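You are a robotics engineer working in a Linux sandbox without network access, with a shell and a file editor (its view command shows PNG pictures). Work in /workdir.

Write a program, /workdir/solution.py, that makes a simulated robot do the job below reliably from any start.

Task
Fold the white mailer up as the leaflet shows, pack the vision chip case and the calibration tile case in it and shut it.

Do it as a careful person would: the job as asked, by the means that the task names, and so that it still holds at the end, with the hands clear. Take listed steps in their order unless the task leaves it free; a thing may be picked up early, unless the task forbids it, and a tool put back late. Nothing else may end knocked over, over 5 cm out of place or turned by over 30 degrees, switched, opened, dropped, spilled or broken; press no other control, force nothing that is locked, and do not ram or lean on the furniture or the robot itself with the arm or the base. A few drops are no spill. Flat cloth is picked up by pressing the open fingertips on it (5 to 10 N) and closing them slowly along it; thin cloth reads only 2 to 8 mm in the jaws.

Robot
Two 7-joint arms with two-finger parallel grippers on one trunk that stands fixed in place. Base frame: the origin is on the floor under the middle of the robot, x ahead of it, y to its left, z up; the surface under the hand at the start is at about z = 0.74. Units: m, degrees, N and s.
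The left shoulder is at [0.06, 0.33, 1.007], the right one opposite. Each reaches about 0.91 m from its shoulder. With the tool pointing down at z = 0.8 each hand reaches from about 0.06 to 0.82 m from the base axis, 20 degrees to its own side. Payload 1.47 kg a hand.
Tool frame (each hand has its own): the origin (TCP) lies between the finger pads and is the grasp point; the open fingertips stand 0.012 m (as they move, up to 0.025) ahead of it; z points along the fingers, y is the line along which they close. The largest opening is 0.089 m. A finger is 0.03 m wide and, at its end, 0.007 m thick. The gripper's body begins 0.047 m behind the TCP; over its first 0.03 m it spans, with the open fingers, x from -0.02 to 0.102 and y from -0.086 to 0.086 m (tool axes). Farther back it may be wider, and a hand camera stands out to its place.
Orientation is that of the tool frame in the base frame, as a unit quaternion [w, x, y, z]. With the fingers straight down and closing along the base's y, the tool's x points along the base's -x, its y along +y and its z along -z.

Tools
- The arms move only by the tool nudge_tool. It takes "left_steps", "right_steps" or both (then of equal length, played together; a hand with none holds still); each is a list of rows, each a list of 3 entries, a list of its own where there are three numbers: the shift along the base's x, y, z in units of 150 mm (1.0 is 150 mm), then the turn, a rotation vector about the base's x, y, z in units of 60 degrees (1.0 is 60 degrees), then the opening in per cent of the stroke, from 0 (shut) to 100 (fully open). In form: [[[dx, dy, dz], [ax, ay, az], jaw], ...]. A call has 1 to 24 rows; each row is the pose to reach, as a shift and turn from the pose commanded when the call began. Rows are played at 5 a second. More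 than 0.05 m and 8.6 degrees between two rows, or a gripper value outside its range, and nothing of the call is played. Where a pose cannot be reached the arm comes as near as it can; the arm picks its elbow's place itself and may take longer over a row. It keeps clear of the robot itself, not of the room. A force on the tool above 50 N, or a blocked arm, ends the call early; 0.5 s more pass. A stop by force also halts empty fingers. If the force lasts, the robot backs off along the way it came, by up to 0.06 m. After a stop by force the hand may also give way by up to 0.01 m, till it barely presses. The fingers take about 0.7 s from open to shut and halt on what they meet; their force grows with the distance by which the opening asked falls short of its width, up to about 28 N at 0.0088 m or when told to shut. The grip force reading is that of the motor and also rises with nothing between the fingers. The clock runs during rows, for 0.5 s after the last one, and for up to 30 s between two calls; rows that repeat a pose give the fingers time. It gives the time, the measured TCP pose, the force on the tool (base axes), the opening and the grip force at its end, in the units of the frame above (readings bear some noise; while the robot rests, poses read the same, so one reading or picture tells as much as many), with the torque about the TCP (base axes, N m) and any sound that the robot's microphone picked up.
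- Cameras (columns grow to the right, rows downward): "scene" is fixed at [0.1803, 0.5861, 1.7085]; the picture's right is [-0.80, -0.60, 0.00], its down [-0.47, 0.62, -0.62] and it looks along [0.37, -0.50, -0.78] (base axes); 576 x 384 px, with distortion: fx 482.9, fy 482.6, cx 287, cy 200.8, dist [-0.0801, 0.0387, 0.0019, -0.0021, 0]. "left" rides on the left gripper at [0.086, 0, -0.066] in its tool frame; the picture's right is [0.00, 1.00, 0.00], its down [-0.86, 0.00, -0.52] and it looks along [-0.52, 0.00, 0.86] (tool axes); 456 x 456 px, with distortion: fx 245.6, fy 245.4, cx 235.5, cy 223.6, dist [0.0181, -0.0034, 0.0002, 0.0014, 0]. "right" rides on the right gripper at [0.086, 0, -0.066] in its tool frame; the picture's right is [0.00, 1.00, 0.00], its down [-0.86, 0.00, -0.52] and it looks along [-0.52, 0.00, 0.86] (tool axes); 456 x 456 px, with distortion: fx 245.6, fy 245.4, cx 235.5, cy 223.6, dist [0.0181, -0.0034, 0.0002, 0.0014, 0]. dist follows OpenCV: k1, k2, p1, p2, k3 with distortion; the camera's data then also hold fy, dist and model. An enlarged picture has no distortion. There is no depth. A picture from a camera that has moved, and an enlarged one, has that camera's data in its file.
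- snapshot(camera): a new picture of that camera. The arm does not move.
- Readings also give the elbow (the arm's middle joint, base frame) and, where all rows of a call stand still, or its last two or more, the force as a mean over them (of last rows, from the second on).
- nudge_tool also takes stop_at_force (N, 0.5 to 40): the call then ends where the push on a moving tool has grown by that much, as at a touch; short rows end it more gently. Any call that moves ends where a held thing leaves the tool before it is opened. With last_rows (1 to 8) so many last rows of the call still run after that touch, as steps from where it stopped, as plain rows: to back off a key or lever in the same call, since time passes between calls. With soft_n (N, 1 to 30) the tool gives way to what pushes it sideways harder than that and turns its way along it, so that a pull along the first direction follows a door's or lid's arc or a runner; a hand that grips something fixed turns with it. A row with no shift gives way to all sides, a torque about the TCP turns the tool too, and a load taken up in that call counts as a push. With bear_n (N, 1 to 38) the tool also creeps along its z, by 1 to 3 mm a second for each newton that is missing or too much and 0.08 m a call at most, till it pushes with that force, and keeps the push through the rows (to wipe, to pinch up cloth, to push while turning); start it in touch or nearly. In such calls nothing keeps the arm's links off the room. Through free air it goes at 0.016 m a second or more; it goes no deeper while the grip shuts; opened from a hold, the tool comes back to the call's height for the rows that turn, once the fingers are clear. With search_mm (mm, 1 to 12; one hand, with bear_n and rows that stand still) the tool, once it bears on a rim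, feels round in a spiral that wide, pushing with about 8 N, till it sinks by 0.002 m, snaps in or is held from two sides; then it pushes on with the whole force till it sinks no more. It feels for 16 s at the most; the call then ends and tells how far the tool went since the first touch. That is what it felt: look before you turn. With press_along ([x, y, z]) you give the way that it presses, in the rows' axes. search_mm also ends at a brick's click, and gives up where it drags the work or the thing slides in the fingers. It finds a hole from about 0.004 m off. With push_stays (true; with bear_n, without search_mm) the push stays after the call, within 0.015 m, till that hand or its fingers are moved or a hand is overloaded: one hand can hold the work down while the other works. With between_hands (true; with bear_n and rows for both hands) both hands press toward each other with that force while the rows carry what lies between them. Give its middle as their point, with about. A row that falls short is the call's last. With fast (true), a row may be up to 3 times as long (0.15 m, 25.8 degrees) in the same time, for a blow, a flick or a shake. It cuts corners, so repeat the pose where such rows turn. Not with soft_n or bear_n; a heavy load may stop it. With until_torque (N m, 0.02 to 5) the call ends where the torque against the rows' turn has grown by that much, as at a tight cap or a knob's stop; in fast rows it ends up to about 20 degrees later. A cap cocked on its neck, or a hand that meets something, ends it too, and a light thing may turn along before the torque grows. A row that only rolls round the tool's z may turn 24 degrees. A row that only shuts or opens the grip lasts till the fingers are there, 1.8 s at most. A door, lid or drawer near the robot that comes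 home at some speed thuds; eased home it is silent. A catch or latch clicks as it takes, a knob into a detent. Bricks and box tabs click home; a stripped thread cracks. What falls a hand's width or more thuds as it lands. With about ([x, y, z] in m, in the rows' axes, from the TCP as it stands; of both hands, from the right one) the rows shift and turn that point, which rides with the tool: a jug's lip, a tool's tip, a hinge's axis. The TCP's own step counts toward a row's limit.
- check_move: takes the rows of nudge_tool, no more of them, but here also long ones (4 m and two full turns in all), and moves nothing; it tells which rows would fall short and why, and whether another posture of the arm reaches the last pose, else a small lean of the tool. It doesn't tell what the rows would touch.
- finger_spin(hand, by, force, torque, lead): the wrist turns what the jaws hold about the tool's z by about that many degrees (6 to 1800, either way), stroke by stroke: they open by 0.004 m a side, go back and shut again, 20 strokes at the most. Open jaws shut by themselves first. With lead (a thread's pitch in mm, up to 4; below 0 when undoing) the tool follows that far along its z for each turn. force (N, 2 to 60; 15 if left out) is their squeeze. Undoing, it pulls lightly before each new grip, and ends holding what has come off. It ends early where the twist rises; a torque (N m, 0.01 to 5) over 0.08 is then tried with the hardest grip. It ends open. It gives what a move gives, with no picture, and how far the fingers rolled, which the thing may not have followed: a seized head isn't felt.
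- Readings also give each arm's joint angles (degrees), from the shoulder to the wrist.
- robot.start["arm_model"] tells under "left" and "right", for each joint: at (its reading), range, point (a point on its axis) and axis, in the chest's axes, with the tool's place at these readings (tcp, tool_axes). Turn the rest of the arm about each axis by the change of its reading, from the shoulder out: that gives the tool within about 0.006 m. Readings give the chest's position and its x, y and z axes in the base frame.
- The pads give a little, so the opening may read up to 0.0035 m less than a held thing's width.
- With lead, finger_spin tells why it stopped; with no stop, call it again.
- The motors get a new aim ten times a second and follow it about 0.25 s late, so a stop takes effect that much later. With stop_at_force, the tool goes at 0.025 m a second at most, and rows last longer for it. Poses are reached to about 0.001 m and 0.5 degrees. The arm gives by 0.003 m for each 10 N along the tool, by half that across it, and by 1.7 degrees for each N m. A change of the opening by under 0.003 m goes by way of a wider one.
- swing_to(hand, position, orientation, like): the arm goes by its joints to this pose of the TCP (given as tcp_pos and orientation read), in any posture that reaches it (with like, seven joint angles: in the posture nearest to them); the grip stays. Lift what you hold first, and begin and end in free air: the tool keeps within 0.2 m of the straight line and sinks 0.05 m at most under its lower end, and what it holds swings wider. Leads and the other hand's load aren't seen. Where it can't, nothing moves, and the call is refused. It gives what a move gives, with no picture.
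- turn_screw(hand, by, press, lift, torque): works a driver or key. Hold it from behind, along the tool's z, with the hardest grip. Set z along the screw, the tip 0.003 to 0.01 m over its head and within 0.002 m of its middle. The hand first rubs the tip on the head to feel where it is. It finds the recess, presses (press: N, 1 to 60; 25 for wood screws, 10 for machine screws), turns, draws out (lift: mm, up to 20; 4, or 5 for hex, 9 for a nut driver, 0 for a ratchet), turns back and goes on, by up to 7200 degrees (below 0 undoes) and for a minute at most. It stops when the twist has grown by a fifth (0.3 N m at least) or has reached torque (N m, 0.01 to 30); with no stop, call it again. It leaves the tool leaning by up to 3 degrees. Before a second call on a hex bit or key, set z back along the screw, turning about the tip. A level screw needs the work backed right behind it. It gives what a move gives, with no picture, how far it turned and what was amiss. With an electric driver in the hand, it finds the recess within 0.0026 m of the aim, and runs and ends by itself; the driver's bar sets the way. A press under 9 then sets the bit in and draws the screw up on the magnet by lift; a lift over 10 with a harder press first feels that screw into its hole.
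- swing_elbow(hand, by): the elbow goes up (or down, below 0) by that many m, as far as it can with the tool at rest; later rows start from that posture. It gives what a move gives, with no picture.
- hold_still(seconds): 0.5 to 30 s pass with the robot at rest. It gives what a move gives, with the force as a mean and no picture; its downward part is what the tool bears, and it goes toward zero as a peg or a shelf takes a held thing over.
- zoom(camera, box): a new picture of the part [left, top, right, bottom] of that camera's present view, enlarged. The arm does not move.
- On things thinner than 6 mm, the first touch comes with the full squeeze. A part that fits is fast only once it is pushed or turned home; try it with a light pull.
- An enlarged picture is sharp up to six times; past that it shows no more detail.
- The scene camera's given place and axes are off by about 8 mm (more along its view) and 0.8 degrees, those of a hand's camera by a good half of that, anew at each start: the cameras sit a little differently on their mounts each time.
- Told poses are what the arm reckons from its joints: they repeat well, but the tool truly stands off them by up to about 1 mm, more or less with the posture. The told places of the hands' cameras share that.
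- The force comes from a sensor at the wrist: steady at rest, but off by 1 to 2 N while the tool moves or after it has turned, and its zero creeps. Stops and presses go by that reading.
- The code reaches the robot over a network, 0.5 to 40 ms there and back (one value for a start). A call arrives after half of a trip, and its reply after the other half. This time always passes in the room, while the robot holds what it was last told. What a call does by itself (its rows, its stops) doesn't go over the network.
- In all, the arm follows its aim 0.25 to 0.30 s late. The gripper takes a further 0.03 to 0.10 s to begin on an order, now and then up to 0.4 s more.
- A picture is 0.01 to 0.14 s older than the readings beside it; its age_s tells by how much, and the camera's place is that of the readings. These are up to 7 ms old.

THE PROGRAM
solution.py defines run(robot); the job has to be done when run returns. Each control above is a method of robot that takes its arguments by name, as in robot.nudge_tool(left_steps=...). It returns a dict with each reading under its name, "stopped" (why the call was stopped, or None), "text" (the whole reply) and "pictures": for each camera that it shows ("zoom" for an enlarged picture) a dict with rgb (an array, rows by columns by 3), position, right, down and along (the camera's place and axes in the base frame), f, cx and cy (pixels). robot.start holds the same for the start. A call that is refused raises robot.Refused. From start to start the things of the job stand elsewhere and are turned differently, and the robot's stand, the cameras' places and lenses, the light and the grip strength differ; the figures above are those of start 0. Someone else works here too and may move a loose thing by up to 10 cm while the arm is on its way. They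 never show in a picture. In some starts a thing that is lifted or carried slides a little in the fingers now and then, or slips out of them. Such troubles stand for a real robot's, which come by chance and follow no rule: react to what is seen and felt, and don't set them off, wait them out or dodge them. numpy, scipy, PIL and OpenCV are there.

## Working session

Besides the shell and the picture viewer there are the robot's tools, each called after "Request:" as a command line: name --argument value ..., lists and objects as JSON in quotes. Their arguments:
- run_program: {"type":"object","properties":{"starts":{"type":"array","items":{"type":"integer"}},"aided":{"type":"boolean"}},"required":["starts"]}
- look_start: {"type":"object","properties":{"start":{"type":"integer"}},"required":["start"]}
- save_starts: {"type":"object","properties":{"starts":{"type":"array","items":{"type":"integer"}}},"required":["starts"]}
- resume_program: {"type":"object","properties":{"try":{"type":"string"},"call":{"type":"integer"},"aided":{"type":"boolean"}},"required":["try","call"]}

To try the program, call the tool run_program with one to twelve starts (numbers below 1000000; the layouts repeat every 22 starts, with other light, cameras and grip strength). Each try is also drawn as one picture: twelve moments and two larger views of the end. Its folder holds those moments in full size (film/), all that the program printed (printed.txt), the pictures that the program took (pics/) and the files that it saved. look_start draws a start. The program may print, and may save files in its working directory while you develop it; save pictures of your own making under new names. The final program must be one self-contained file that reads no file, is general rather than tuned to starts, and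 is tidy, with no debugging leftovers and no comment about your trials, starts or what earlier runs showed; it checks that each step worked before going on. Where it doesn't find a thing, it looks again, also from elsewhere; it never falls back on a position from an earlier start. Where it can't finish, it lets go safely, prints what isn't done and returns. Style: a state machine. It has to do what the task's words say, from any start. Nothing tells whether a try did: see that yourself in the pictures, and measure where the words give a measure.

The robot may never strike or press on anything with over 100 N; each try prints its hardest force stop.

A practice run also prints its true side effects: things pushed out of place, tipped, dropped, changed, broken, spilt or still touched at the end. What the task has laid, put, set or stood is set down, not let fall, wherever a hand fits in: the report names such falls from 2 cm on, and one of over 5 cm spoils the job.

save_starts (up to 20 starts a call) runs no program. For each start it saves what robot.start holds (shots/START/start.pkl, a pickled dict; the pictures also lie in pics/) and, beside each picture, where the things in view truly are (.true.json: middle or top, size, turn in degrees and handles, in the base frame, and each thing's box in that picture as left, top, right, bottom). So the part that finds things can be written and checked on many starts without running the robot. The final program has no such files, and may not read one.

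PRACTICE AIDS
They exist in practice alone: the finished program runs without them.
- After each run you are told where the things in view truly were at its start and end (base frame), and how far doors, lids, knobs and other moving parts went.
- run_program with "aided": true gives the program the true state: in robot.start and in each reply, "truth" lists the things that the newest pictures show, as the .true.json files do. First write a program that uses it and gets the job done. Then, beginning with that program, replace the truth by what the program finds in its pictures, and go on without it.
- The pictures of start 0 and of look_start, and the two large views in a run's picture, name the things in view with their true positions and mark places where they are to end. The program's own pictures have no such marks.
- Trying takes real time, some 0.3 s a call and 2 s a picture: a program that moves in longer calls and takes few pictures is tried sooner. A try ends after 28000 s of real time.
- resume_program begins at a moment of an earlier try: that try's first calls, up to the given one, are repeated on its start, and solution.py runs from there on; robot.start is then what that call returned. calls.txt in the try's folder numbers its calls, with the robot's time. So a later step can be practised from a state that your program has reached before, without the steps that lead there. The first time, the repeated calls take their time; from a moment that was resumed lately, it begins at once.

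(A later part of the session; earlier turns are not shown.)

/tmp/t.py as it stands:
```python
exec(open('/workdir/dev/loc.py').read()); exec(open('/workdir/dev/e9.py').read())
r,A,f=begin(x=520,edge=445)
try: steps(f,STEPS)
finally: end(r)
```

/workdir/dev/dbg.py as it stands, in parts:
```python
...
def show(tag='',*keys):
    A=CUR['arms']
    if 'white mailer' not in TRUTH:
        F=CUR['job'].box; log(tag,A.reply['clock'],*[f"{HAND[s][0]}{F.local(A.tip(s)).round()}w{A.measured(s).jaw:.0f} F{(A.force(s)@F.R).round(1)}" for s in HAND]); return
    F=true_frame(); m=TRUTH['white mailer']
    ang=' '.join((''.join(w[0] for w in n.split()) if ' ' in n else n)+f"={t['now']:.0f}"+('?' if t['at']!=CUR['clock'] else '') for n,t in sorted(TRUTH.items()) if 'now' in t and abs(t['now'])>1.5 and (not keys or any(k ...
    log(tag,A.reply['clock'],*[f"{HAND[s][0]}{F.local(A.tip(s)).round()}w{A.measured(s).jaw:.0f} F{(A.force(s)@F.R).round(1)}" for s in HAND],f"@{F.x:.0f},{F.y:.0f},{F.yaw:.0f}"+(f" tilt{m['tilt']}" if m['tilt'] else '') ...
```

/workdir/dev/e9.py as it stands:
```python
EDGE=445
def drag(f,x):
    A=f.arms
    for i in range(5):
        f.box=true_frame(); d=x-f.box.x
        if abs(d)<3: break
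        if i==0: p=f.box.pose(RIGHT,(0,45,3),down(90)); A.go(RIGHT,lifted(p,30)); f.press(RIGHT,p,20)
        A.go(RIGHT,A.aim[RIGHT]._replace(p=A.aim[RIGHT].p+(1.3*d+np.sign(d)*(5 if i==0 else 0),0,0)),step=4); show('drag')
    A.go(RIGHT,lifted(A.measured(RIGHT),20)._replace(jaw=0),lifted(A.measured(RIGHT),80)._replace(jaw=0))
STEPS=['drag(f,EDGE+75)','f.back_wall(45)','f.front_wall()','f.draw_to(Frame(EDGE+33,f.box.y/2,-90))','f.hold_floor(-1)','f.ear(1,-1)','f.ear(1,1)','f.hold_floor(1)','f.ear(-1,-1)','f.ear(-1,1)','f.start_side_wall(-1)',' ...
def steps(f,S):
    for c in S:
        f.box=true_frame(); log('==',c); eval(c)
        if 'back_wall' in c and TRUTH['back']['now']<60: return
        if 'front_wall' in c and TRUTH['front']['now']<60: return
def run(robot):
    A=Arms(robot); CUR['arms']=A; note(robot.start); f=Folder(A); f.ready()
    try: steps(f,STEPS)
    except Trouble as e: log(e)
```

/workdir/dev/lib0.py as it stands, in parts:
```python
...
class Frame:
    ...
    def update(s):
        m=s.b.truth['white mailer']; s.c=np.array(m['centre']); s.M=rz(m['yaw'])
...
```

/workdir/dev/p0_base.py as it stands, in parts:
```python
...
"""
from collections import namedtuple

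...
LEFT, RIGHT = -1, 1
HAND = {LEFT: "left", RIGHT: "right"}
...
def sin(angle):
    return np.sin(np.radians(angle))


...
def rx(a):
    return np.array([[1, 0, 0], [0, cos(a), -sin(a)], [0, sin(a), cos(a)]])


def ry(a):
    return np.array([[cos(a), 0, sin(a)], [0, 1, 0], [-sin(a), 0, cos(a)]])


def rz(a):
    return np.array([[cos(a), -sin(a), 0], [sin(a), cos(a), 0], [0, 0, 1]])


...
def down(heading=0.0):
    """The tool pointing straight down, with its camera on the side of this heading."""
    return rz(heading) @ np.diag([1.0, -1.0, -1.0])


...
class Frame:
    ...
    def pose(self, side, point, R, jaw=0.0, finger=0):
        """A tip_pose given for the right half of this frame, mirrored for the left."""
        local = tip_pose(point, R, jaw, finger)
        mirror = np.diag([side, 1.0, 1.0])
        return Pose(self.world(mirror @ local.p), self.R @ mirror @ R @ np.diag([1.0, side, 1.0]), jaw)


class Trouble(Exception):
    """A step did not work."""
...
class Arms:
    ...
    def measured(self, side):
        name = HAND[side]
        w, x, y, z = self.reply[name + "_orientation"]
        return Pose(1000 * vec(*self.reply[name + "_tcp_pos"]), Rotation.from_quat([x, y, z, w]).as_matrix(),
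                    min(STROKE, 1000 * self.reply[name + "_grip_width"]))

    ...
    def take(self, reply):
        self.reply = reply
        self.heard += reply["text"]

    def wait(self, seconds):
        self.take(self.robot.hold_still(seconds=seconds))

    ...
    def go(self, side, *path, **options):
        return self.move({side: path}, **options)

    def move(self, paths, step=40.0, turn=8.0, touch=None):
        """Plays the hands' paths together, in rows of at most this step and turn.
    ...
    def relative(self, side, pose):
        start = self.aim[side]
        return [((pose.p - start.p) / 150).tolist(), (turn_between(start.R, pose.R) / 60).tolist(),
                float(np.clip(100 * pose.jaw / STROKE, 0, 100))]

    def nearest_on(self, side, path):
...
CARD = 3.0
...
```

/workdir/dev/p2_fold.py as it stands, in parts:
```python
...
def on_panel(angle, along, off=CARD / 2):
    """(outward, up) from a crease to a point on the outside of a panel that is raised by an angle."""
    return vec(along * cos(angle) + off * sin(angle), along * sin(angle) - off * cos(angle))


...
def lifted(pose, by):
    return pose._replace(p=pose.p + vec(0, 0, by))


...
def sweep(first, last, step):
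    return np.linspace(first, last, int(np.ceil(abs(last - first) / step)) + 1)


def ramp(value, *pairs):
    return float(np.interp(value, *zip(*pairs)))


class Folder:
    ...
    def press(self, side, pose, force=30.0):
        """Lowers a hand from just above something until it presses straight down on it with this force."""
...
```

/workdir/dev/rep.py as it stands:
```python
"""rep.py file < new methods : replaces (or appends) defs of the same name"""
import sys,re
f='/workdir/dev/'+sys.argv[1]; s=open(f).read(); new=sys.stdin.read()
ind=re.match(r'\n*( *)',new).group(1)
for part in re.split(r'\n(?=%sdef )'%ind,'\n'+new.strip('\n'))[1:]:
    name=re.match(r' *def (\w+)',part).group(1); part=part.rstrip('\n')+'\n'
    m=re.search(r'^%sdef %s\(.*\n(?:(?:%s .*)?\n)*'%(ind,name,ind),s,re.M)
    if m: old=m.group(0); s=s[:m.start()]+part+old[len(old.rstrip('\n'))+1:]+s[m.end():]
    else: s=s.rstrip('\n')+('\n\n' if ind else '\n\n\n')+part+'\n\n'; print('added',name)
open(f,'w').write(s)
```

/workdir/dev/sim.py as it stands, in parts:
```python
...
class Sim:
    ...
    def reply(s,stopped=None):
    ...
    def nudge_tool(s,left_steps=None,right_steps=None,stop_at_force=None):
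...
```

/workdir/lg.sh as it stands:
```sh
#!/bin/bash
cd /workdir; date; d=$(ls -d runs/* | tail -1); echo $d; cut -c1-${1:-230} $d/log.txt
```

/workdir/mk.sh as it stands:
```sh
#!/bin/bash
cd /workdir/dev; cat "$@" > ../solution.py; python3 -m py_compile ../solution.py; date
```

```bash
cd /workdir; python3 dev/rep.py p2_fold.py <<'E'
    def back_wall(self, overhang):
        arms, box = self.arms, self.box
        slant = rx(45) @ down(180)
        holder = box.pose(LEFT, (10, -37, CARD + 3), slant)
        lever = box.pose(LEFT, (30, -106, CARD + 3), slant)

        def lifter(angle, x=68.0):
            R = rz(ramp(angle, (25, 0), (75, 70), (110, 80))) @ ry(ramp(angle, (25, 62), (80, 15), (130, 0))) \
                @ rx(ramp(angle, (8, 10), (30, 22))) @ down(90)
            below = ramp(angle, (8, 11), (30, 15), (80, 2))
            out, up = on_panel(angle, ramp(angle, (25, 200), (80, 180), (110, 160)), below)
            return box.pose(RIGHT, (x - ramp(angle, (25, 0), (80, 6)), 59 + out, CARD / 2 + up), R, 50, 1)

        arms.move({LEFT: [lifted(lever, 80), lifted(lever, 6)],
                   RIGHT: [lifted(lifter(8, 96), 80), lifter(8, 96)]})
        arms.go(LEFT, lifted(lever, -2 - (overhang - 11) * sin(16)), step=3); show('seesaw')
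        arms.go(RIGHT, lifter(8), step=8); show('under')
        arms.go(LEFT, lifted(lever, 6), step=4); show('rests')
        arms.go(LEFT, lifted(holder, 16))
        self.press(LEFT, holder); show('hold')
        last = 8
        for a in (30, 50, 70, 115, 138):
            arms.go(RIGHT, *[lifter(b) for b in sweep(last, a, 6)[1:]]); show(a); last=a
        arms.wait(self.SET_TIME)
        arms.go(RIGHT, *[lifter(b) for b in sweep(130, 70, 12)], lifted(lifter(70), 70)); show('rest')
E
sed -i 's/steps(f,STEPS)$/steps(f,STEPS[:int(sys.argv[1])])/' /tmp/t.py; python3 /tmp/t.py 2 2>&1 | cut -c1-420; head -14 runs/014_start8/calls.txt | cut -c1-100; sed -i 's/f=Folder(A); f.ready()/f=Folder(A)/; s/try: steps(f,STEPS)/try: steps(f,STEPS[1:])/' dev/e9.py;  ./mk.sh p0_base.py p2_fold.py dbg.py e9.py
```

```text
== drag(f,EDGE+75)
== f.back_wall(45)
seesaw 13.2 l[-30 -104 -4] F[-1 -0.9 3.2] r[85 260 41]w50 F[-0 -0.1 0.1] @518,-0,-90 tilt11 back=-2 front=-5
under 14.5 l[-30 -103 -4] F[-0.6 -0.5 2.5] r[56 260 41]w50  @518,-0,-90 tilt12 back=-2 front=-5 lid=-2
rests 16.0 l[-30 -106 12]  r[57 259 40]w50 F[0.1 0.1 -0.2] @520,-0,-90 tilt5 
hold 22.2 l[-10 -36 6] F[-3.1 -4.3 29.6] r[61 253 40]w50 F[0.7 0.8 -0.5] @524,-2,-89 back=5 lid=4
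30 23.5 l[-10 -36 6] F[-1.1 -1.4 26.3] r[61 231 108]w50 F[1.8 0.4 -1.3] @525,-2,-88 back=25 lid=9
50 25.6 l[-10 -36 6] F[-0.4 -0.1 25.5] r[56 173 157]w50 F[1.8 1.3 -0.3] @526,-2,-88 back=48 lid=8
70 27.7 l[-10 -36 6] F[-0.4 -0.1 25.4] r[55 100 183]w50 F[1.1 1.6 0.4] @525,-2,-88 back=68 lid=7
115 30.0 l[-10 -36 6] F[-0.4 -0.3 25.4] r[55 -37 150]w50 F[0.1 0.6 1.4] @525,-2,-88 back=114 lid=7
138 31.3 l[-10 -36 6] F[-1.2 -2 27.2] r[54 -86 113]w51 F[3.8 -1.8 5.9] @525,-2,-89 back=135 lbe=-2 lid=7 rbe=-2 tuck=-11
rest 39.6 l[-9 -35 6] F[-0.5 -1.9 26.5] r[48 102 252]w50  @524,-4,-91 back=80
hits {} real 14
{left: (([-4., -9., 13., 121., -110., 35., 48]), ([35., 27., 29., 142., 2., 68., 59])), right: (([-17., -10., 0., 62., 0., 31., -78]), ([10., 71., 40., 140., 49., 81., 56]))}
1 4.6 s swing_to
2 8.9 s swing_to
3 12.2 s nudge_tool
4 13.2 s nudge_tool
5 14.1 s nudge_tool
6 14.9 s nudge_tool
7 15.7 s nudge_tool
8 16.4 s nudge_tool
9 17.2 s nudge_tool
10 21.3 s nudge_tool
11 23.1 s nudge_tool
12 24.1 s nudge_tool
13 26.0 s nudge_tool
14 30.7 s nudge_tool
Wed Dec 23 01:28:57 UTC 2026
```

Request:
resume_program --try "014_start8" --call 13 --aided true

```text
start 8: the program ran to its end; ended at 58 s after 16 calls; force stops 0; side effects: loan box is still touched; loan box lid is still touched; picture: runs/015_start8/film.png
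truly, at the start (base frame, m): white mailer middle [0.57, 0.041, 0.741], turned -92.0 degrees; vision chip case middle [0.654, 0.415, 0.749], turned 53.0 degrees; white mailer inside top [0.574, 0.041, 0.743], turned -92.0 degrees; calibration tile case middle [0.701, -0.238, 0.749], turned 135.0 degrees; white mailer left front ear middle [0.487, 0.17, 0.741], turned to -0.0 degrees (shut 90.0, open 0.0); white mailer left inner wall middle [0.578, 0.242, 0.741], turned to 0.0 degrees (shut 90.0, open 0.0); white mailer left wall top middle [0.576, 0.209, 0.741], turned to 0.0 degrees (shut 90.0, open 0.0); white mailer left outer wall middle [0.575, 0.175, 0.741], turned to -0.0 degrees (shut 90.0, open 0.0); white mailer right front ear middle [0.478, -0.082, 0.741], turned to -0.0 degrees (shut 90.0, open 0.0); white mailer right inner wall middle [0.563, -0.16, 0.741], turned to 0.0 degrees (shut 90.0, open 0.0); white mailer right wall top middle [0.565, -0.127, 0.741], turned to 0.0 degrees (shut 90.0, open 0.0); white mailer right outer wall middle [0.566, -0.093, 0.741], turned to -0.0 degrees (shut 90.0, open 0.0); white mailer front wall middle [0.481, 0.044, 0.741], turned to -0.0 degrees (shut 90.0, open 0.0); white mailer left back ear middle [0.663, 0.164, 0.741], turned to 0.0 degrees (shut 90.0, open 0.0); white mailer right back ear middle [0.654, -0.088, 0.741], turned to 0.0 degrees (shut 90.0, open 0.0); white mailer back wall middle [0.66, 0.038, 0.741], turned to -0.0 degrees (shut 90.0, open 0.0)
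truly, at the end (base frame, m): white mailer middle [0.512, 0.045, 0.742], turned -95.0 degrees; vision chip case middle [0.654, 0.415, 0.749], turned 53.0 degrees; white mailer inside top [0.516, 0.045, 0.744], turned -95.0 degrees; calibration tile case middle [0.701, -0.238, 0.749], turned 135.0 degrees; white mailer front wall middle [0.424, 0.053, 0.74], turned to -1.4 degrees (shut 90.0, open 0.0); white mailer tuck flap middle [0.468, 0.049, 0.917], turned to -1.2 degrees (shut 90.0, open 0.0); white mailer right lid wing middle [0.502, -0.069, 0.846], turned to 0.1 degrees (shut 90.0, open 0.0); white mailer back wall middle [0.557, 0.042, 0.77], turned to 117.6 degrees (shut 90.0, open 0.0); white mailer lid middle [0.512, 0.045, 0.845], turned to 3.7 degrees (shut 90.0, open 0.0); white mailer left front ear middle [0.435, 0.178, 0.74], turned to 0.0 degrees (shut 90.0, open 0.0); white mailer left outer wall middle [0.524, 0.179, 0.742], turned to 0.0 degrees (shut 90.0, open 0.0); white mailer left lid wing middle [0.521, 0.159, 0.846], turned to 0.1 degrees (shut 90.0, open 0.0); white mailer right outer wall middle [0.501, -0.088, 0.742], turned to 0.1 degrees (shut 90.0, open 0.0); white mailer left back ear middle [0.568, 0.167, 0.769], turned to -1.3 degrees (shut 90.0, open 0.0); white mailer right back ear middle [0.548, -0.084, 0.769], turned to -1.2 degrees (shut 90.0, open 0.0); white mailer left wall top middle [0.526, 0.213, 0.742], turned to -0.0 degrees (shut 90.0, open 0.0)
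truly, parts that move: white mailer left front ear turns from 90 (shut) to 0 (open) degrees: -0 at the start, -0 to -0 on the way, 0 at the end; white mailer left inner wall turns from 90 (shut) to 0 (open) degrees: 0 at the start, 0 to 0 on the way, -0 at the end; white mailer left wall top turns from 90 (shut) to 0 (open) degrees: 0 at the start, 0 to 0 on the way, -0 at the end; white mailer left outer wall turns from 90 (shut) to 0 (open) degrees: -0 at the start, -0 to 0.1 on the way, 0 at the end; white mailer right front ear turns from 90 (shut) to 0 (open) degrees: -0 at the start, -0 to -0 on the way, 0 at the end; white mailer right inner wall turns from 90 (shut) to 0 (open) degrees: 0 at the start, 0 to 0 on the way, -0 at the end; white mailer right wall top turns from 90 (shut) to 0 (open) degrees: 0 at the start, 0 to 0 on the way, -0 at the end; white mailer right outer wall turns from 90 (shut) to 0 (open) degrees: -0 at the start, -0 to 0.1 on the way, 0.1 at the end
```

```bash
cd /workdir; ./lg.sh 230 | head -75
```

```text
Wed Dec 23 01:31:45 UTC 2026
runs/015_start8
== f.back_wall(45)
seesaw 32.9 l[-30 -105 -5] F[-0.7 1.5 2.7] r[86 260 40]w51 F[1.7 -0.9 0.3] @517,46,-92 tilt9 front=-3
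under 34.3 l[-30 -105 -5] F[-0.5 1.5 2.7] r[58 259 40]w51 F[1.7 -0.6 0.4] @517,46,-92 tilt9 front=-3
rests 35.8 l[-30 -104 12] F[-0.4 1.1 1.4] r[58 259 40]w51 F[1.8 -0.8 -0.1] @517,46,-92 tilt6 front=-2
hold 40.2 l[-9 -36 6] F[-3.1 -1.6 29.4] r[58 259 41]w51 F[1.9 -0.6 -0.3] @517,46,-92 tilt2 back=3 lid=2
30 41.5 l[-9 -36 7] F[-2.7 -2.5 30.1] r[57 238 108]w51 F[2.9 -1.2 -1.4] @516,46,-92 tilt11 back=10 lid=7
50 43.8 l[-9 -36 7] F[-2.9 -4 30.6] r[51 180 157]w51 F[1.8 0.4 -1.1] @516,46,-92 tilt12 back=27 lid=12
70 46.0 l[-9 -36 7] F[-2.5 -3.1 30.1] r[55 107 183]w51 F[3.6 0.6 -0.3] @516,46,-92 tilt11 back=50 lid=11
115 48.3 l[-9 -36 6] F[-2.4 -1.6 29.6] r[59 -31 149]w51 F[1.1 0.5 0.8] @517,46,-92 tilt1 back=110 lid=8
138 50.2 l[-9 -36 6] F[-1.7 -0.5 29.1] r[59 -81 111]w51 F[0.2 2.2 1.2] @517,46,-92 tilt1 back=135 lbe=-2 lid=4 rbe=-2 tuck=-9
 ! 57.9 [stopped in row 4 (right hand): the held thing left the tool; the commanded pose is now the measured one]
a move was stopped: stopped in row 4 (right hand): the held thing left the tool; the commanded pose is now the measured one
```

```bash
cd /workdir; python3 dev/rep.py p0_base.py <<'E'
    def move(self, paths, step=40.0, turn=8.0, touch=None, carrying=False):
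        """Plays the hands' paths together, in rows of at most this step and turn.

        With touch (N) it ends at a touch and tells whether there was one.
        """
        rows = self.rows(paths, step, turn)
        options = {"stop_at_force": touch} if touch else {}
        while rows:
            part = rows[:24]
            steps = {HAND[side] + "_steps": [self.relative(side, row[side]) for row in part] for side in paths}
            self.take(self.robot.nudge_tool(**steps, **options))
            why = self.reply["stopped"]
            if not why:
                self.aim.update(part[-1])
                rows = rows[24:]
            elif touch and "as much as was asked" in self.reply["text"]:
                for side in paths:
                    self.aim[side] = self.nearest_on(side, [self.aim[side]] + [row[side] for row in part])
                return True
            else:
                self.aim.update({side: self.measured(side)._replace(jaw=self.aim[side].jaw) for side in paths})
                card_slid_off = re.search(r"row (\d+).*left the tool", why)
                if carrying or not card_slid_off:
                    raise Trouble(f"a move was {why}")
                rest = rows[int(card_slid_off.group(1)) - 1:]
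                rows = self.rows({side: [row[side] for row in rest] for side in paths}, step, turn)
        return False
E
sed -i 's/^from collections import namedtuple/import re\nfrom collections import namedtuple/' dev/p0_base.py
sed -i 's/(10, -37, CARD + 3)/(10, -32, CARD + 3)/; s/(30, -106, CARD + 3)/(30, -98, CARD + 3)/; s/(overhang - 11) \* sin(16)/(overhang - 8) * sin(15)/; s/self.press(LEFT, holder);/self.press(LEFT, holder, 36);/' dev/p2_fold.py
./mk.sh p0_base.py p2_fold.py dbg.py e9.py
```

```text
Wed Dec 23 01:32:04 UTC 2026
```

Request:
resume_program --try "014_start8" --call 13 --aided true

```text
start 8: the program ran to its end; ended at 71 s after 23 calls; force stops 0; side effects: none; picture: runs/016_start8/film.png
truly, at the start (base frame, m): white mailer middle [0.57, 0.041, 0.741], turned -92.0 degrees; vision chip case middle [0.654, 0.415, 0.749], turned 53.0 degrees; white mailer inside top [0.574, 0.041, 0.743], turned -92.0 degrees; calibration tile case middle [0.701, -0.238, 0.749], turned 135.0 degrees; white mailer left front ear middle [0.487, 0.17, 0.741], turned to -0.0 degrees (shut 90.0, open 0.0); white mailer left inner wall middle [0.578, 0.242, 0.741], turned to 0.0 degrees (shut 90.0, open 0.0); white mailer left wall top middle [0.576, 0.209, 0.741], turned to 0.0 degrees (shut 90.0, open 0.0); white mailer left outer wall middle [0.575, 0.175, 0.741], turned to -0.0 degrees (shut 90.0, open 0.0); white mailer right front ear middle [0.478, -0.082, 0.741], turned to -0.0 degrees (shut 90.0, open 0.0); white mailer right inner wall middle [0.563, -0.16, 0.741], turned to 0.0 degrees (shut 90.0, open 0.0); white mailer right wall top middle [0.565, -0.127, 0.741], turned to 0.0 degrees (shut 90.0, open 0.0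); white mailer right outer wall middle [0.566, -0.093, 0.741], turned to -0.0 degrees (shut 90.0, open 0.0); white mailer front wall middle [0.481, 0.044, 0.741], turned to -0.0 degrees (shut 90.0, open 0.0); white mailer left back ear middle [0.663, 0.164, 0.741], turned to 0.0 degrees (shut 90.0, open 0.0); white mailer right back ear middle [0.654, -0.088, 0.741], turned to 0.0 degrees (shut 90.0, open 0.0); white mailer back wall middle [0.66, 0.038, 0.741], turned to -0.0 degrees (shut 90.0, open 0.0)
truly, at the end (base frame, m): white mailer middle [0.513, 0.048, 0.741], turned -96.0 degrees; vision chip case middle [0.654, 0.415, 0.749], turned 53.0 degrees; white mailer inside top [0.517, 0.047, 0.743], turned -96.0 degrees; calibration tile case middle [0.701, -0.238, 0.749], turned 135.0 degrees; white mailer back wall middle [0.579, 0.041, 0.771], turned to 76.0 degrees (shut 90.0, open 0.0); white mailer left back ear middle [0.591, 0.167, 0.77], turned to -1.4 degrees (shut 90.0, open 0.0); white mailer left outer wall middle [0.526, 0.181, 0.742], turned to 0.0 degrees (shut 90.0, open 0.0); white mailer front wall middle [0.424, 0.056, 0.741], turned to -1.3 degrees (shut 90.0, open 0.0); white mailer right front ear middle [0.413, -0.069, 0.741], turned to 0.0 degrees (shut 90.0, open 0.0); white mailer lid middle [0.599, 0.039, 0.857], turned to 1.2 degrees (shut 90.0, open 0.0); white mailer left wall top middle [0.529, 0.215, 0.742], turned to -0.0 degrees (shut 90.0, open 0.0); white mailer left lid wing middle [0.61, 0.153, 0.858], turned to 0.1 degrees (shut 90.0, open 0.0); white mailer left front ear middle [0.437, 0.182, 0.741], turned to 0.0 degrees (shut 90.0, open 0.0); white mailer left inner wall middle [0.532, 0.248, 0.742], turned to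 -0.0 degrees (shut 90.0, open 0.0); white mailer right outer wall middle [0.5, -0.086, 0.742], turned to 0.0 degrees (shut 90.0, open 0.0); white mailer right back ear middle [0.567, -0.084, 0.77], turned to -1.3 degrees (shut 90.0, open 0.0)
truly, parts that move: white mailer left front ear turns from 90 (shut) to 0 (open) degrees: -0 at the start, -0 to -0 on the way, 0 at the end; white mailer left inner wall turns from 90 (shut) to 0 (open) degrees: 0 at the start, 0 to 0 on the way, -0 at the end; white mailer left wall top turns from 90 (shut) to 0 (open) degrees: 0 at the start, 0 to 0 on the way, -0 at the end; white mailer left outer wall turns from 90 (shut) to 0 (open) degrees: -0 at the start, -0 to 0.1 on the way, 0 at the end; white mailer right front ear turns from 90 (shut) to 0 (open) degrees: -0 at the start, -0 to -0 on the way, 0 at the end; white mailer right inner wall turns from 90 (shut) to 0 (open) degrees: 0 at the start, 0 to 0 on the way, 0 at the end; white mailer right wall top turns from 90 (shut) to 0 (open) degrees: 0 at the start, 0 to 0 on the way, 0 at the end; white mailer right outer wall turns from 90 (shut) to 0 (open) degrees: -0 at the start, -0 to 0.1 on the way, 0 at the end
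```

```bash
cd /workdir; ./lg.sh 200 | head -72
```

```text
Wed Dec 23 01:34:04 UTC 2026
runs/016_start8
== f.back_wall(45)
seesaw 32.9 l[-29 -96 -6] F[-0.5 1.3 2.9] r[86 261 40]w51 F[1.6 -0.8 0.3] @516,46,-92 tilt11 front=-3
under 34.3 l[-29 -96 -6] F[-0.6 1.5 2.9] r[58 261 40]w51 F[1.8 -0.7 0.3] @516,46,-92 tilt11 front=-3
rests 35.8 l[-29 -97 11] F[-0.6 1.1 1.4] r[58 260 40]w51 F[1.6 -0.7 0] @517,46,-92 tilt6 front=-2
hold 40.2 l[-9 -31 6] F[-2.7 -2.8 35.5] r[58 259 40]w51 F[1.8 -0.8 -0.4] @517,46,-92 back=6 lid=4
30 41.6 l[-9 -31 7] F[-2.7 -3.9 37.1] r[58 238 108]w51 F[4.1 0.9 -0.8] @517,46,-92 tilt5 back=15 lid=12
50 43.8 l[-9 -30 7] F[-2.5 -3.6 37.7] r[52 180 157]w51 F[1.9 0.1 -1.5] @516,46,-92 tilt9 back=32 lid=12
70 45.9 l[-9 -31 7] F[-2.2 -2.2 35.9] r[54 106 183]w51 F[1.4 0.3 -0.5] @517,46,-92 tilt3 back=61 lid=11
115 48.3 l[-9 -31 6] F[-2.1 -1.5 34.8] r[59 -31 150]w51 F[1.3 0.3 0.2] @517,46,-92 back=111 lid=8
138 50.2 l[-9 -31 6] F[-2.1 -2.1 34.9] r[59 -80 112]w51 F[0.7 3.8 1.9] @517,46,-92 back=135 lid=5 tuck=-7
 ! 57.9 [stopped in row 4 (right hand): the held thing left the tool; the commanded pose is now the measured one]
rest 60.0 l[-5 -27 7] F[-1.1 1.1 4.6] r[47 109 252]w51 F[2 -0.6 -0.1] @513,48,-96 back=76
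== f.front_wall()
the holding hand got no hold
```

```bash
cd /workdir; python3 dev/rep.py p0_base.py <<'E'
    def move(self, paths, step=40.0, turn=8.0, touch=None, carrying=False):
        """Plays the hands' paths together, in rows of at most this step and turn.

        With touch (N) it ends at a touch and tells whether there was one.
        """
        rows = self.rows(paths, step, turn)
        options = {"stop_at_force": touch} if touch else {}
        while rows:
            part = rows[:24]
            steps = {HAND[side] + "_steps": [self.relative(side, row[side]) for row in part] for side in part[0]}
            self.take(self.robot.nudge_tool(**steps, **options))
            why = self.reply["stopped"]
            if not why:
                self.aim.update(part[-1])
                rows = rows[24:]
            elif touch and "as much as was asked" in self.reply["text"]:
                for side in part[0]:
                    self.aim[side] = self.nearest_on(side, [self.aim[side]] + [row[side] for row in part])
                return True
            else:
                before = self.aim
                self.aim = {side: self.measured(side)._replace(jaw=before[side].jaw) for side in HAND}
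                card_slid_off = re.search(r"row (\d+).*left the tool", why)
                if carrying or not card_slid_off:
                    raise Trouble(f"a move was {why}")
                rest = [{**before, **row} for row in rows[int(card_slid_off.group(1)) - 1:]]
                rows = self.rows({side: [row[side] for row in rest] for side in HAND}, step, turn)
        return False
E
sed -i 's/(25, 200), (80, 180), (110, 160))/(25, 200), (80, 186))/; s/CARD \/ 2 + up), R, 50, 1)/CARD \/ 2 + up), R, jaw, 1)/; s/def lifter(angle, x=68.0):/def lifter(angle, x=68.0, jaw=48.0):/; s/\*\[lifter(b) for b in sweep(130, 70, 12)\], lifted(lifter(70), 70)/*[lifter(b, jaw=56) for b in sweep(138, 70, 10)], lifted(lifter(70, jaw=56), 70)/' dev/p2_fold.py
./mk.sh p0_base.py p2_fold.py dbg.py e9.py
```

```text
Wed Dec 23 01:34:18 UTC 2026
```

Request:
resume_program --try "014_start8" --call 13 --aided true

```text
start 8: the program ran to its end; ended at 201 s after 93 calls; force stops 0; side effects: loan box left inner is still touched; picture: runs/017_start8/film.png
truly, at the start (base frame, m): white mailer middle [0.57, 0.041, 0.741], turned -92.0 degrees; vision chip case middle [0.654, 0.415, 0.749], turned 53.0 degrees; white mailer inside top [0.574, 0.041, 0.743], turned -92.0 degrees; calibration tile case middle [0.701, -0.238, 0.749], turned 135.0 degrees; white mailer left front ear middle [0.487, 0.17, 0.741], turned to -0.0 degrees (shut 90.0, open 0.0); white mailer left inner wall middle [0.578, 0.242, 0.741], turned to 0.0 degrees (shut 90.0, open 0.0); white mailer left wall top middle [0.576, 0.209, 0.741], turned to 0.0 degrees (shut 90.0, open 0.0); white mailer left outer wall middle [0.575, 0.175, 0.741], turned to -0.0 degrees (shut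 90.0, open 0.0); white mailer right front ear middle [0.478, -0.082, 0.741], turned to -0.0 degrees (shut 90.0, open 0.0); white mailer right inner wall middle [0.563, -0.16, 0.741], turned to 0.0 degrees (shut 90.0, open 0.0); white mailer right wall top middle [0.565, -0.127, 0.741], turned to 0.0 degrees (shut 90.0, open 0.0); white mailer right outer wall middle [0.566, -0.093, 0.741], turned to -0.0 degrees (shut 90.0, open 0.0); white mailer front wall middle [0.481, 0.044, 0.741], turned to -0.0 degrees (shut 90.0, open 0.0); white mailer left back ear middle [0.663, 0.164, 0.741], turned to 0.0 degrees (shut 90.0, open 0.0); white mailer right back ear middle [0.654, -0.088, 0.741], turned to 0.0 degrees (shut 90.0, open 0.0); white mailer back wall middle [0.66, 0.038, 0.741], turned to -0.0 degrees (shut 90.0, open 0.0)
truly, at the end (base frame, m): white mailer middle [0.488, 0.007, 0.741], turned -85.0 degrees; vision chip case middle [0.654, 0.415, 0.749], turned 53.0 degrees; white mailer inside top [0.492, 0.007, 0.743], turned -85.0 degrees; calibration tile case middle [0.701, -0.238, 0.749], turned 135.0 degrees; white mailer left wall top middle [0.474, 0.159, 0.782], turned to 25.0 degrees (shut 90.0, open 0.0); white mailer left outer wall middle [0.476, 0.134, 0.76], turned to 37.8 degrees (shut 90.0, open 0.0); white mailer left inner wall middle [0.475, 0.143, 0.809], turned to 62.5 degrees (shut 90.0, open 0.0); white mailer left front ear middle [0.437, 0.105, 0.776], turned to 85.7 degrees (shut 90.0, open 0.0); white mailer left back ear middle [0.523, 0.114, 0.778], turned to 83.3 degrees (shut 90.0, open 0.0); white mailer right front ear middle [0.456, -0.099, 0.776], turned to 83.8 degrees (shut 90.0, open 0.0); white mailer right wall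 top middle [0.503, -0.16, 0.742], turned to -0.1 degrees (shut 90.0, open 0.0); white mailer right lid wing middle [0.601, -0.098, 0.852], turned to 0.1 degrees (shut 90.0, open 0.0); white mailer right inner wall middle [0.506, -0.193, 0.742], turned to -0.1 degrees (shut 90.0, open 0.0); white mailer right back ear middle [0.543, -0.093, 0.778], turned to 80.5 degrees (shut 90.0, open 0.0); white mailer right outer wall middle [0.5, -0.127, 0.742], turned to 0.1 degrees (shut 90.0, open 0.0); white mailer left lid wing middle [0.58, 0.13, 0.852], turned to 0.1 degrees (shut 90.0, open 0.0)
truly, parts that move: white mailer left front ear turns from 90 (shut) to 0 (open) degrees: -0 at the start, -6.9 to 149.9 on the way, 85.7 at the end; white mailer left inner wall turns from 90 (shut) to 0 (open) degrees: 0 at the start, 0 to 108.5 on the way, 62.5 at the end; white mailer left wall top turns from 90 (shut) to 0 (open) degrees: 0 at the start, 0 to 47.5 on the way, 25 at the end; white mailer left outer wall turns from 90 (shut) to 0 (open) degrees: -0 at the start, -0 to 94.4 on the way, 37.8 at the end; white mailer right front ear turns from 90 (shut) to 0 (open) degrees: -0 at the start, -6.9 to 150.4 on the way, 83.8 at the end; white mailer right inner wall turns from 90 (shut) to 0 (open) degrees: 0 at the start, -0.1 to 0 on the way, -0.1 at the end; white mailer right wall top turns from 90 (shut) to 0 (open) degrees: 0 at the start, -0.1 to 0 on the way, -0.1 at the end; white mailer right outer wall turns from 90 (shut) to 0 (open) degrees: -0 at the start, -0 to 0.7 on the way, 0.1 at the end
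```

```bash
cd /workdir; ./lg.sh 200 | tail -n +10 | head -72
```

```text
70 45.4 l[-9 -31 6] F[-2.1 -2.6 35.2] r[55 108 186]w48 F[1.6 0.4 -0.9] @517,46,-92 tilt3 back=61 lid=10
115 47.9 l[-9 -30 6] F[-2 -1.1 33.1] r[59 -41 173]w48 F[1.7 -0.1 1.2] @517,46,-92 back=110 lid=9
138 49.2 l[-9 -31 6] F[-2 -1.8 33.5] r[60 -99 129]w49 F[1.1 1.9 2.3] @517,46,-92 back=133 lid=8
rest 58.5 l[-9 -30 6] F[-1.9 -1.4 33.6] r[53 105 258]w56 F[1.6 -1 -0.3] @517,46,-92 back=75
== f.front_wall()
hold 69.9 l[-36 15 8] F[-0.3 -1.7 28.6] r[65 -113 41]w34 F[1.7 -0.4 -0.2] @515,46,-92 back=75
edge 71.6 l[-36 15 8] F[-0.3 -1.4 28.3] r[65 -98 -1]w34 F[1.9 -2.7 -1] @515,46,-92 back=75
60 73.6 l[-35 15 8] F[0.5 0.2 27.7] r[65 -71 50]w35 F[2.4 -4 -2.3] @516,46,-91 back=74 front=58
143 76.0 l[-35 14 8] F[0.7 1 27.1] r[65 -9 41]w35 F[2.8 -6.7 5.2] @517,46,-91 back=74 front=137 lfe=-4 rfe=-4
rest 84.2 l[-35 14 8] F[0.6 0.9 27.2] r[64 -63 93]w34 F[1.4 -0.3 -0.4] @517,46,-91 back=74 front=81
== f.draw_to(Frame(EDGE+33,f.box.y/2,-90))
pinch 87.4 l[-34 15 20] F[0.4 1.3 1.7] r[67 -64 37]w3 F[1.5 -0.5 0.1] @517,47,-91 back=73 front=81
drawn 89.5 l[-35 -0 20] F[0.5 1.1 1.8] r[66 -64 37]w3 F[1.5 -1.1 -0.1] @478,24,-90 back=72 front=82
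free 97.7 l[-35 -0 20] F[0.4 1.1 1.6] r[201 -10 129] F[1.4 -0.7 0.3] @478,24,-90 back=72 front=81
== f.hold_floor(-1)
hold 101.7 l[-35 -0 9] F[0.1 -1.6 23.6] r[202 -11 130] F[1.3 -0.8 0.4] @479,24,-90 back=72 front=81
== f.ear(1,-1)
ear45 104.6 l[-35 -0 9] F[0.6 -1.4 23.5] r[139 -43 22] F[1.9 -2.1 -0.2] @479,24,-90 back=72 front=88 rfe=41
ear90 105.8 l[-35 -0 9] F[0.5 -1.5 23.7] r[114 -25 23] F[2.6 -1.3 1.1] @479,24,-90 back=72 front=86 rfe=90
ear 107.3 l[-36 -0 9] F[0.5 -1.1 23.1] r[71 -35 23] F[2 -0.7 0.8] @479,24,-90 back=72 front=76 rfe=150
rest 112.6 l[-36 -0 9] F[0.4 -1.2 23.6] r[171 -20 77] F[1.4 -1 0.7] @479,24,-90 back=72 front=74 rfe=85
== f.ear(1,1)
ear45 115.5 l[-36 -0 9] F[0.2 -1.3 23.5] r[140 42 22] F[2.1 -0.3 0.4] @479,24,-90 back=84 front=74 rbe=43 rfe=85
ear90 116.7 l[-36 -0 9] F[0.5 -1 23.3] r[115 24 23] F[2 0.1 0] @479,24,-90 back=82 front=74 rbe=89 rfe=85
ear 119.1 l[-36 -0 9] F[0.3 -1.2 23.5] r[72 34 23] F[1.4 -1.6 1.9] @479,24,-90 back=69 front=76 rbe=146 rfe=90
rest 124.3 l[-35 0 9] F[0.3 0.3 22.4] r[172 19 75] F[1.1 -1.2 0.2] @479,24,-90 back=68 front=76 rbe=84 rfe=84
== f.hold_floor(1)
hold 133.3 l[-200 -10 130] F[0.4 1.1 1.6] r[37 0 9] F[1.8 -3 22.5] @479,24,-90 back=68 front=76 rbe=84 rfe=84
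== f.ear(-1,-1)
ear45 136.4 l[-139 -43 23] F[-0.3 0 1] r[37 0 9] F[1.4 -2.8 23] @479,24,-90 back=68 front=88 lfe=42 rbe=84 rfe=84
ear90 138.3 l[-112 -24 24] F[-0.3 0.8 1.5] r[37 0 9] F[1.7 -3 22.4] @479,24,-90 back=68 front=86 lfe=92 rbe=84 rfe=84
ear 140.7 l[-71 -34 22] F[0.4 1.7 2.1] r[37 0 9] F[1.7 -2.9 22.6] @479,24,-90 back=68 front=75 lfe=150 rbe=84 rfe=84
rest 146.0 l[-170 -20 76] F[0.6 1.1 1.5] r[37 0 9] F[1.8 -2.8 22.6] @479,24,-90 back=68 front=74 lfe=86 rbe=84 rfe=84
== f.ear(-1,1)
ear45 148.9 l[-140 43 22] F[0.2 2.5 1.4] r[37 1 9] F[1.7 -3.2 22.6] @479,24,-90 back=85 front=74 lbe=41 lfe=86 rbe=84 rfe=84
ear90 150.1 l[-114 25 23] F[-0.2 1.4 1.4] r[37 1 9] F[1.4 -2.7 21.9] @479,24,-90 back=83 front=74 lbe=89 lfe=86 rbe=84 rfe=84
ear 151.6 l[-71 34 23] F[-0.1 0.1 1.5] r[37 1 9] F[1.6 -2.9 22.5] @479,24,-90 back=70 front=76 lbe=147 lfe=92 rbe=84 rfe=84
rest 157.1 l[-170 20 76] F[0.8 0.7 1.3] r[37 1 9] F[1.9 -2.8 22.4] @479,24,-90 back=69 front=75 lbe=84 lfe=84 rbe=84 rfe=84
== f.start_side_wall(-1)
under 163.6 l[-150 -54 -24] F[-0.4 1.3 2.8] r[37 1 9] F[1.5 -2.8 22.5] @479,24,-90 back=69 front=75 lbe=84 lfe=84 rbe=84 rfe=84
up 165.5 l[-137 -57 35] F[-1.5 1.1 1.7] r[38 1 9] F[1.1 -1.7 21.6] @480,25,-91 back=69 front=75 lbe=84 lfe=84 lo=62 rbe=84 rfe=84
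rest 167.3 l[-153 -87 -7] F[-0.3 1.5 2.6] r[38 1 9] F[1.1 -1.7 21.6] @480,25,-91 back=69 front=75 lbe=84 lfe=84 lo=27 rbe=84 rfe=84
== f.side_wall(-1)
50 172.0 l[-154 1 98]w52 F[-0.1 1.6 3.1] r[38 1 9] F[0.9 -1.4 21.6] @480,25,-91 back=69 front=75 lbe=84 lfe=84 li=3 lo=46 lt=3 rbe=84 rfe=84
90 175.7 l[-94 0 112]w24 F[-1.2 1.2 3.6] r[38 1 9] F[1.2 -1.7 21.9] @480,25,-91 back=69 front=75 lbe=88 lfe=89 li=4 lo=87 lt=4 rbe=84 rfe=84
45 177.1 l[-60 1 109]w24 F[-0.8 1.8 4.9] r[38 0 9] F[1.2 -2 22.3] @480,25,-90 back=69 front=75 lbe=102 lfe=107 li=13 lo=94 lt=22 rbe=84 rfe=84
flat 178.7 l[-42 1 72]w24 F[-0.6 0.8 6.2] r[38 0 9] F[1.1 -1.7 21.2] @480,25,-90 back=69 front=75 lbe=106 lfe=107 li=46 lo=94 lt=47 rbe=84 rfe=84
over 179.8 l[-53 1 70]w3 F[0.1 0.5 4.8] r[38 0 9] F[0.7 -1.5 21.2] @480,25,-90 back=68 front=75 lbe=92 lfe=89 li=53 lo=88 lt=47 rbe=84 rfe=84
open 182.0 l[-83 2 74]w67 F[1.5 1.3 4.3] r[38 0 9] F[0.7 -1.5 21.6] @480,25,-90 back=68 front=75 lbe=88 lfe=88 li=53 lo=86 lt=48 rbe=84 rfe=84
140 184.3 l[-82 0 46]w45 F[2.7 -3.8 28.7] r[38 1 9] F[0 -0.4 20.5] @480,25,-91 back=69 front=75 lbe=89 lfe=89 li=104 lo=89 lt=22 rbe=84 rfe=84
180 185.9 l[-83 1 43]w43 F[18 -4.2 43.3] r[38 1 9] F[-0.7 -0.2 19.9] @480,25,-91 back=69 front=75 lbe=89 lfe=90 li=108 lo=90 lt=20 rbe=84 rfe=84
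squeeze 187.2 l[-83 1 42]w43 F[18.6 -3.7 41.7] r[38 1 9] F[-1.2 -0 19.5] @480,25,-91 back=69 front=75 lbe=89 lfe=90 li=108 lo=90 lt=21 rbe=84 rfe=84
 ! 189.2 [stopped in row 2 (left hand): the held thing left the tool; the commanded pose is now the measured one]
rest 190.1 l[-92 -24 85]w30 F[0.1 1.5 3.1] r[45 1 9] F[2.5 -4.8 26.8] @476,34,-88 back=70 front=75 lbe=83 lfe=86 li=74 lo=63 lt=30 rbe=80 rfe=84
 ! 192.6 [left hand out of reach, approached as far as the arm can: row 7 (row 7: joint 7 at its end (1 is at the shoulder); short by 0.009 m and 7.0 degrees)]
== f.hold_floor(-1)
 ! 197.3 [left hand out of reach, approached as far as the arm can: row 6 (row 6: joint 6, 7 at its end (1 is at the shoulder); short by 0.032 m and 1.0 degrees]
the holding hand got no hold
```

```bash
cd /workdir; ls runs/017_start8/film; tail -22 runs/017_start8/calls.txt | tr '\n' ';'
```

```text
00_24s.png
01_36s.png
02_49s.png
03_69s.png
04_82s.png
05_96s.png
06_107s.png
07_123s.png
08_138s.png
09_164s.png
10_186s.png
11_201s.png
85 167.3 s nudge_tool;86 170.4 s nudge_tool;87 172.0 s nudge_tool;88 175.7 s nudge_tool;89 177.1 s nudge_tool;90 178.7 s nudge_tool;91 179.8 s nudge_tool;92 182.0 s nudge_tool;93 184.3 s nudge_tool;94 185.9 s nudge_tool;95 187.2 s nudge_tool;96 188.0 s nudge_tool;97 189.2 s nudge_tool;98 190.1 s nudge_tool;99 192.6 s nudge_tool;100 193.5 s nudge_tool;101 194.7 s nudge_tool;102 197.3 s nudge_tool;103 198.4 s nudge_tool;104 199.4 s nudge_tool;105 200.2 s nudge_tool;106 200.9 s nudge_tool;
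```

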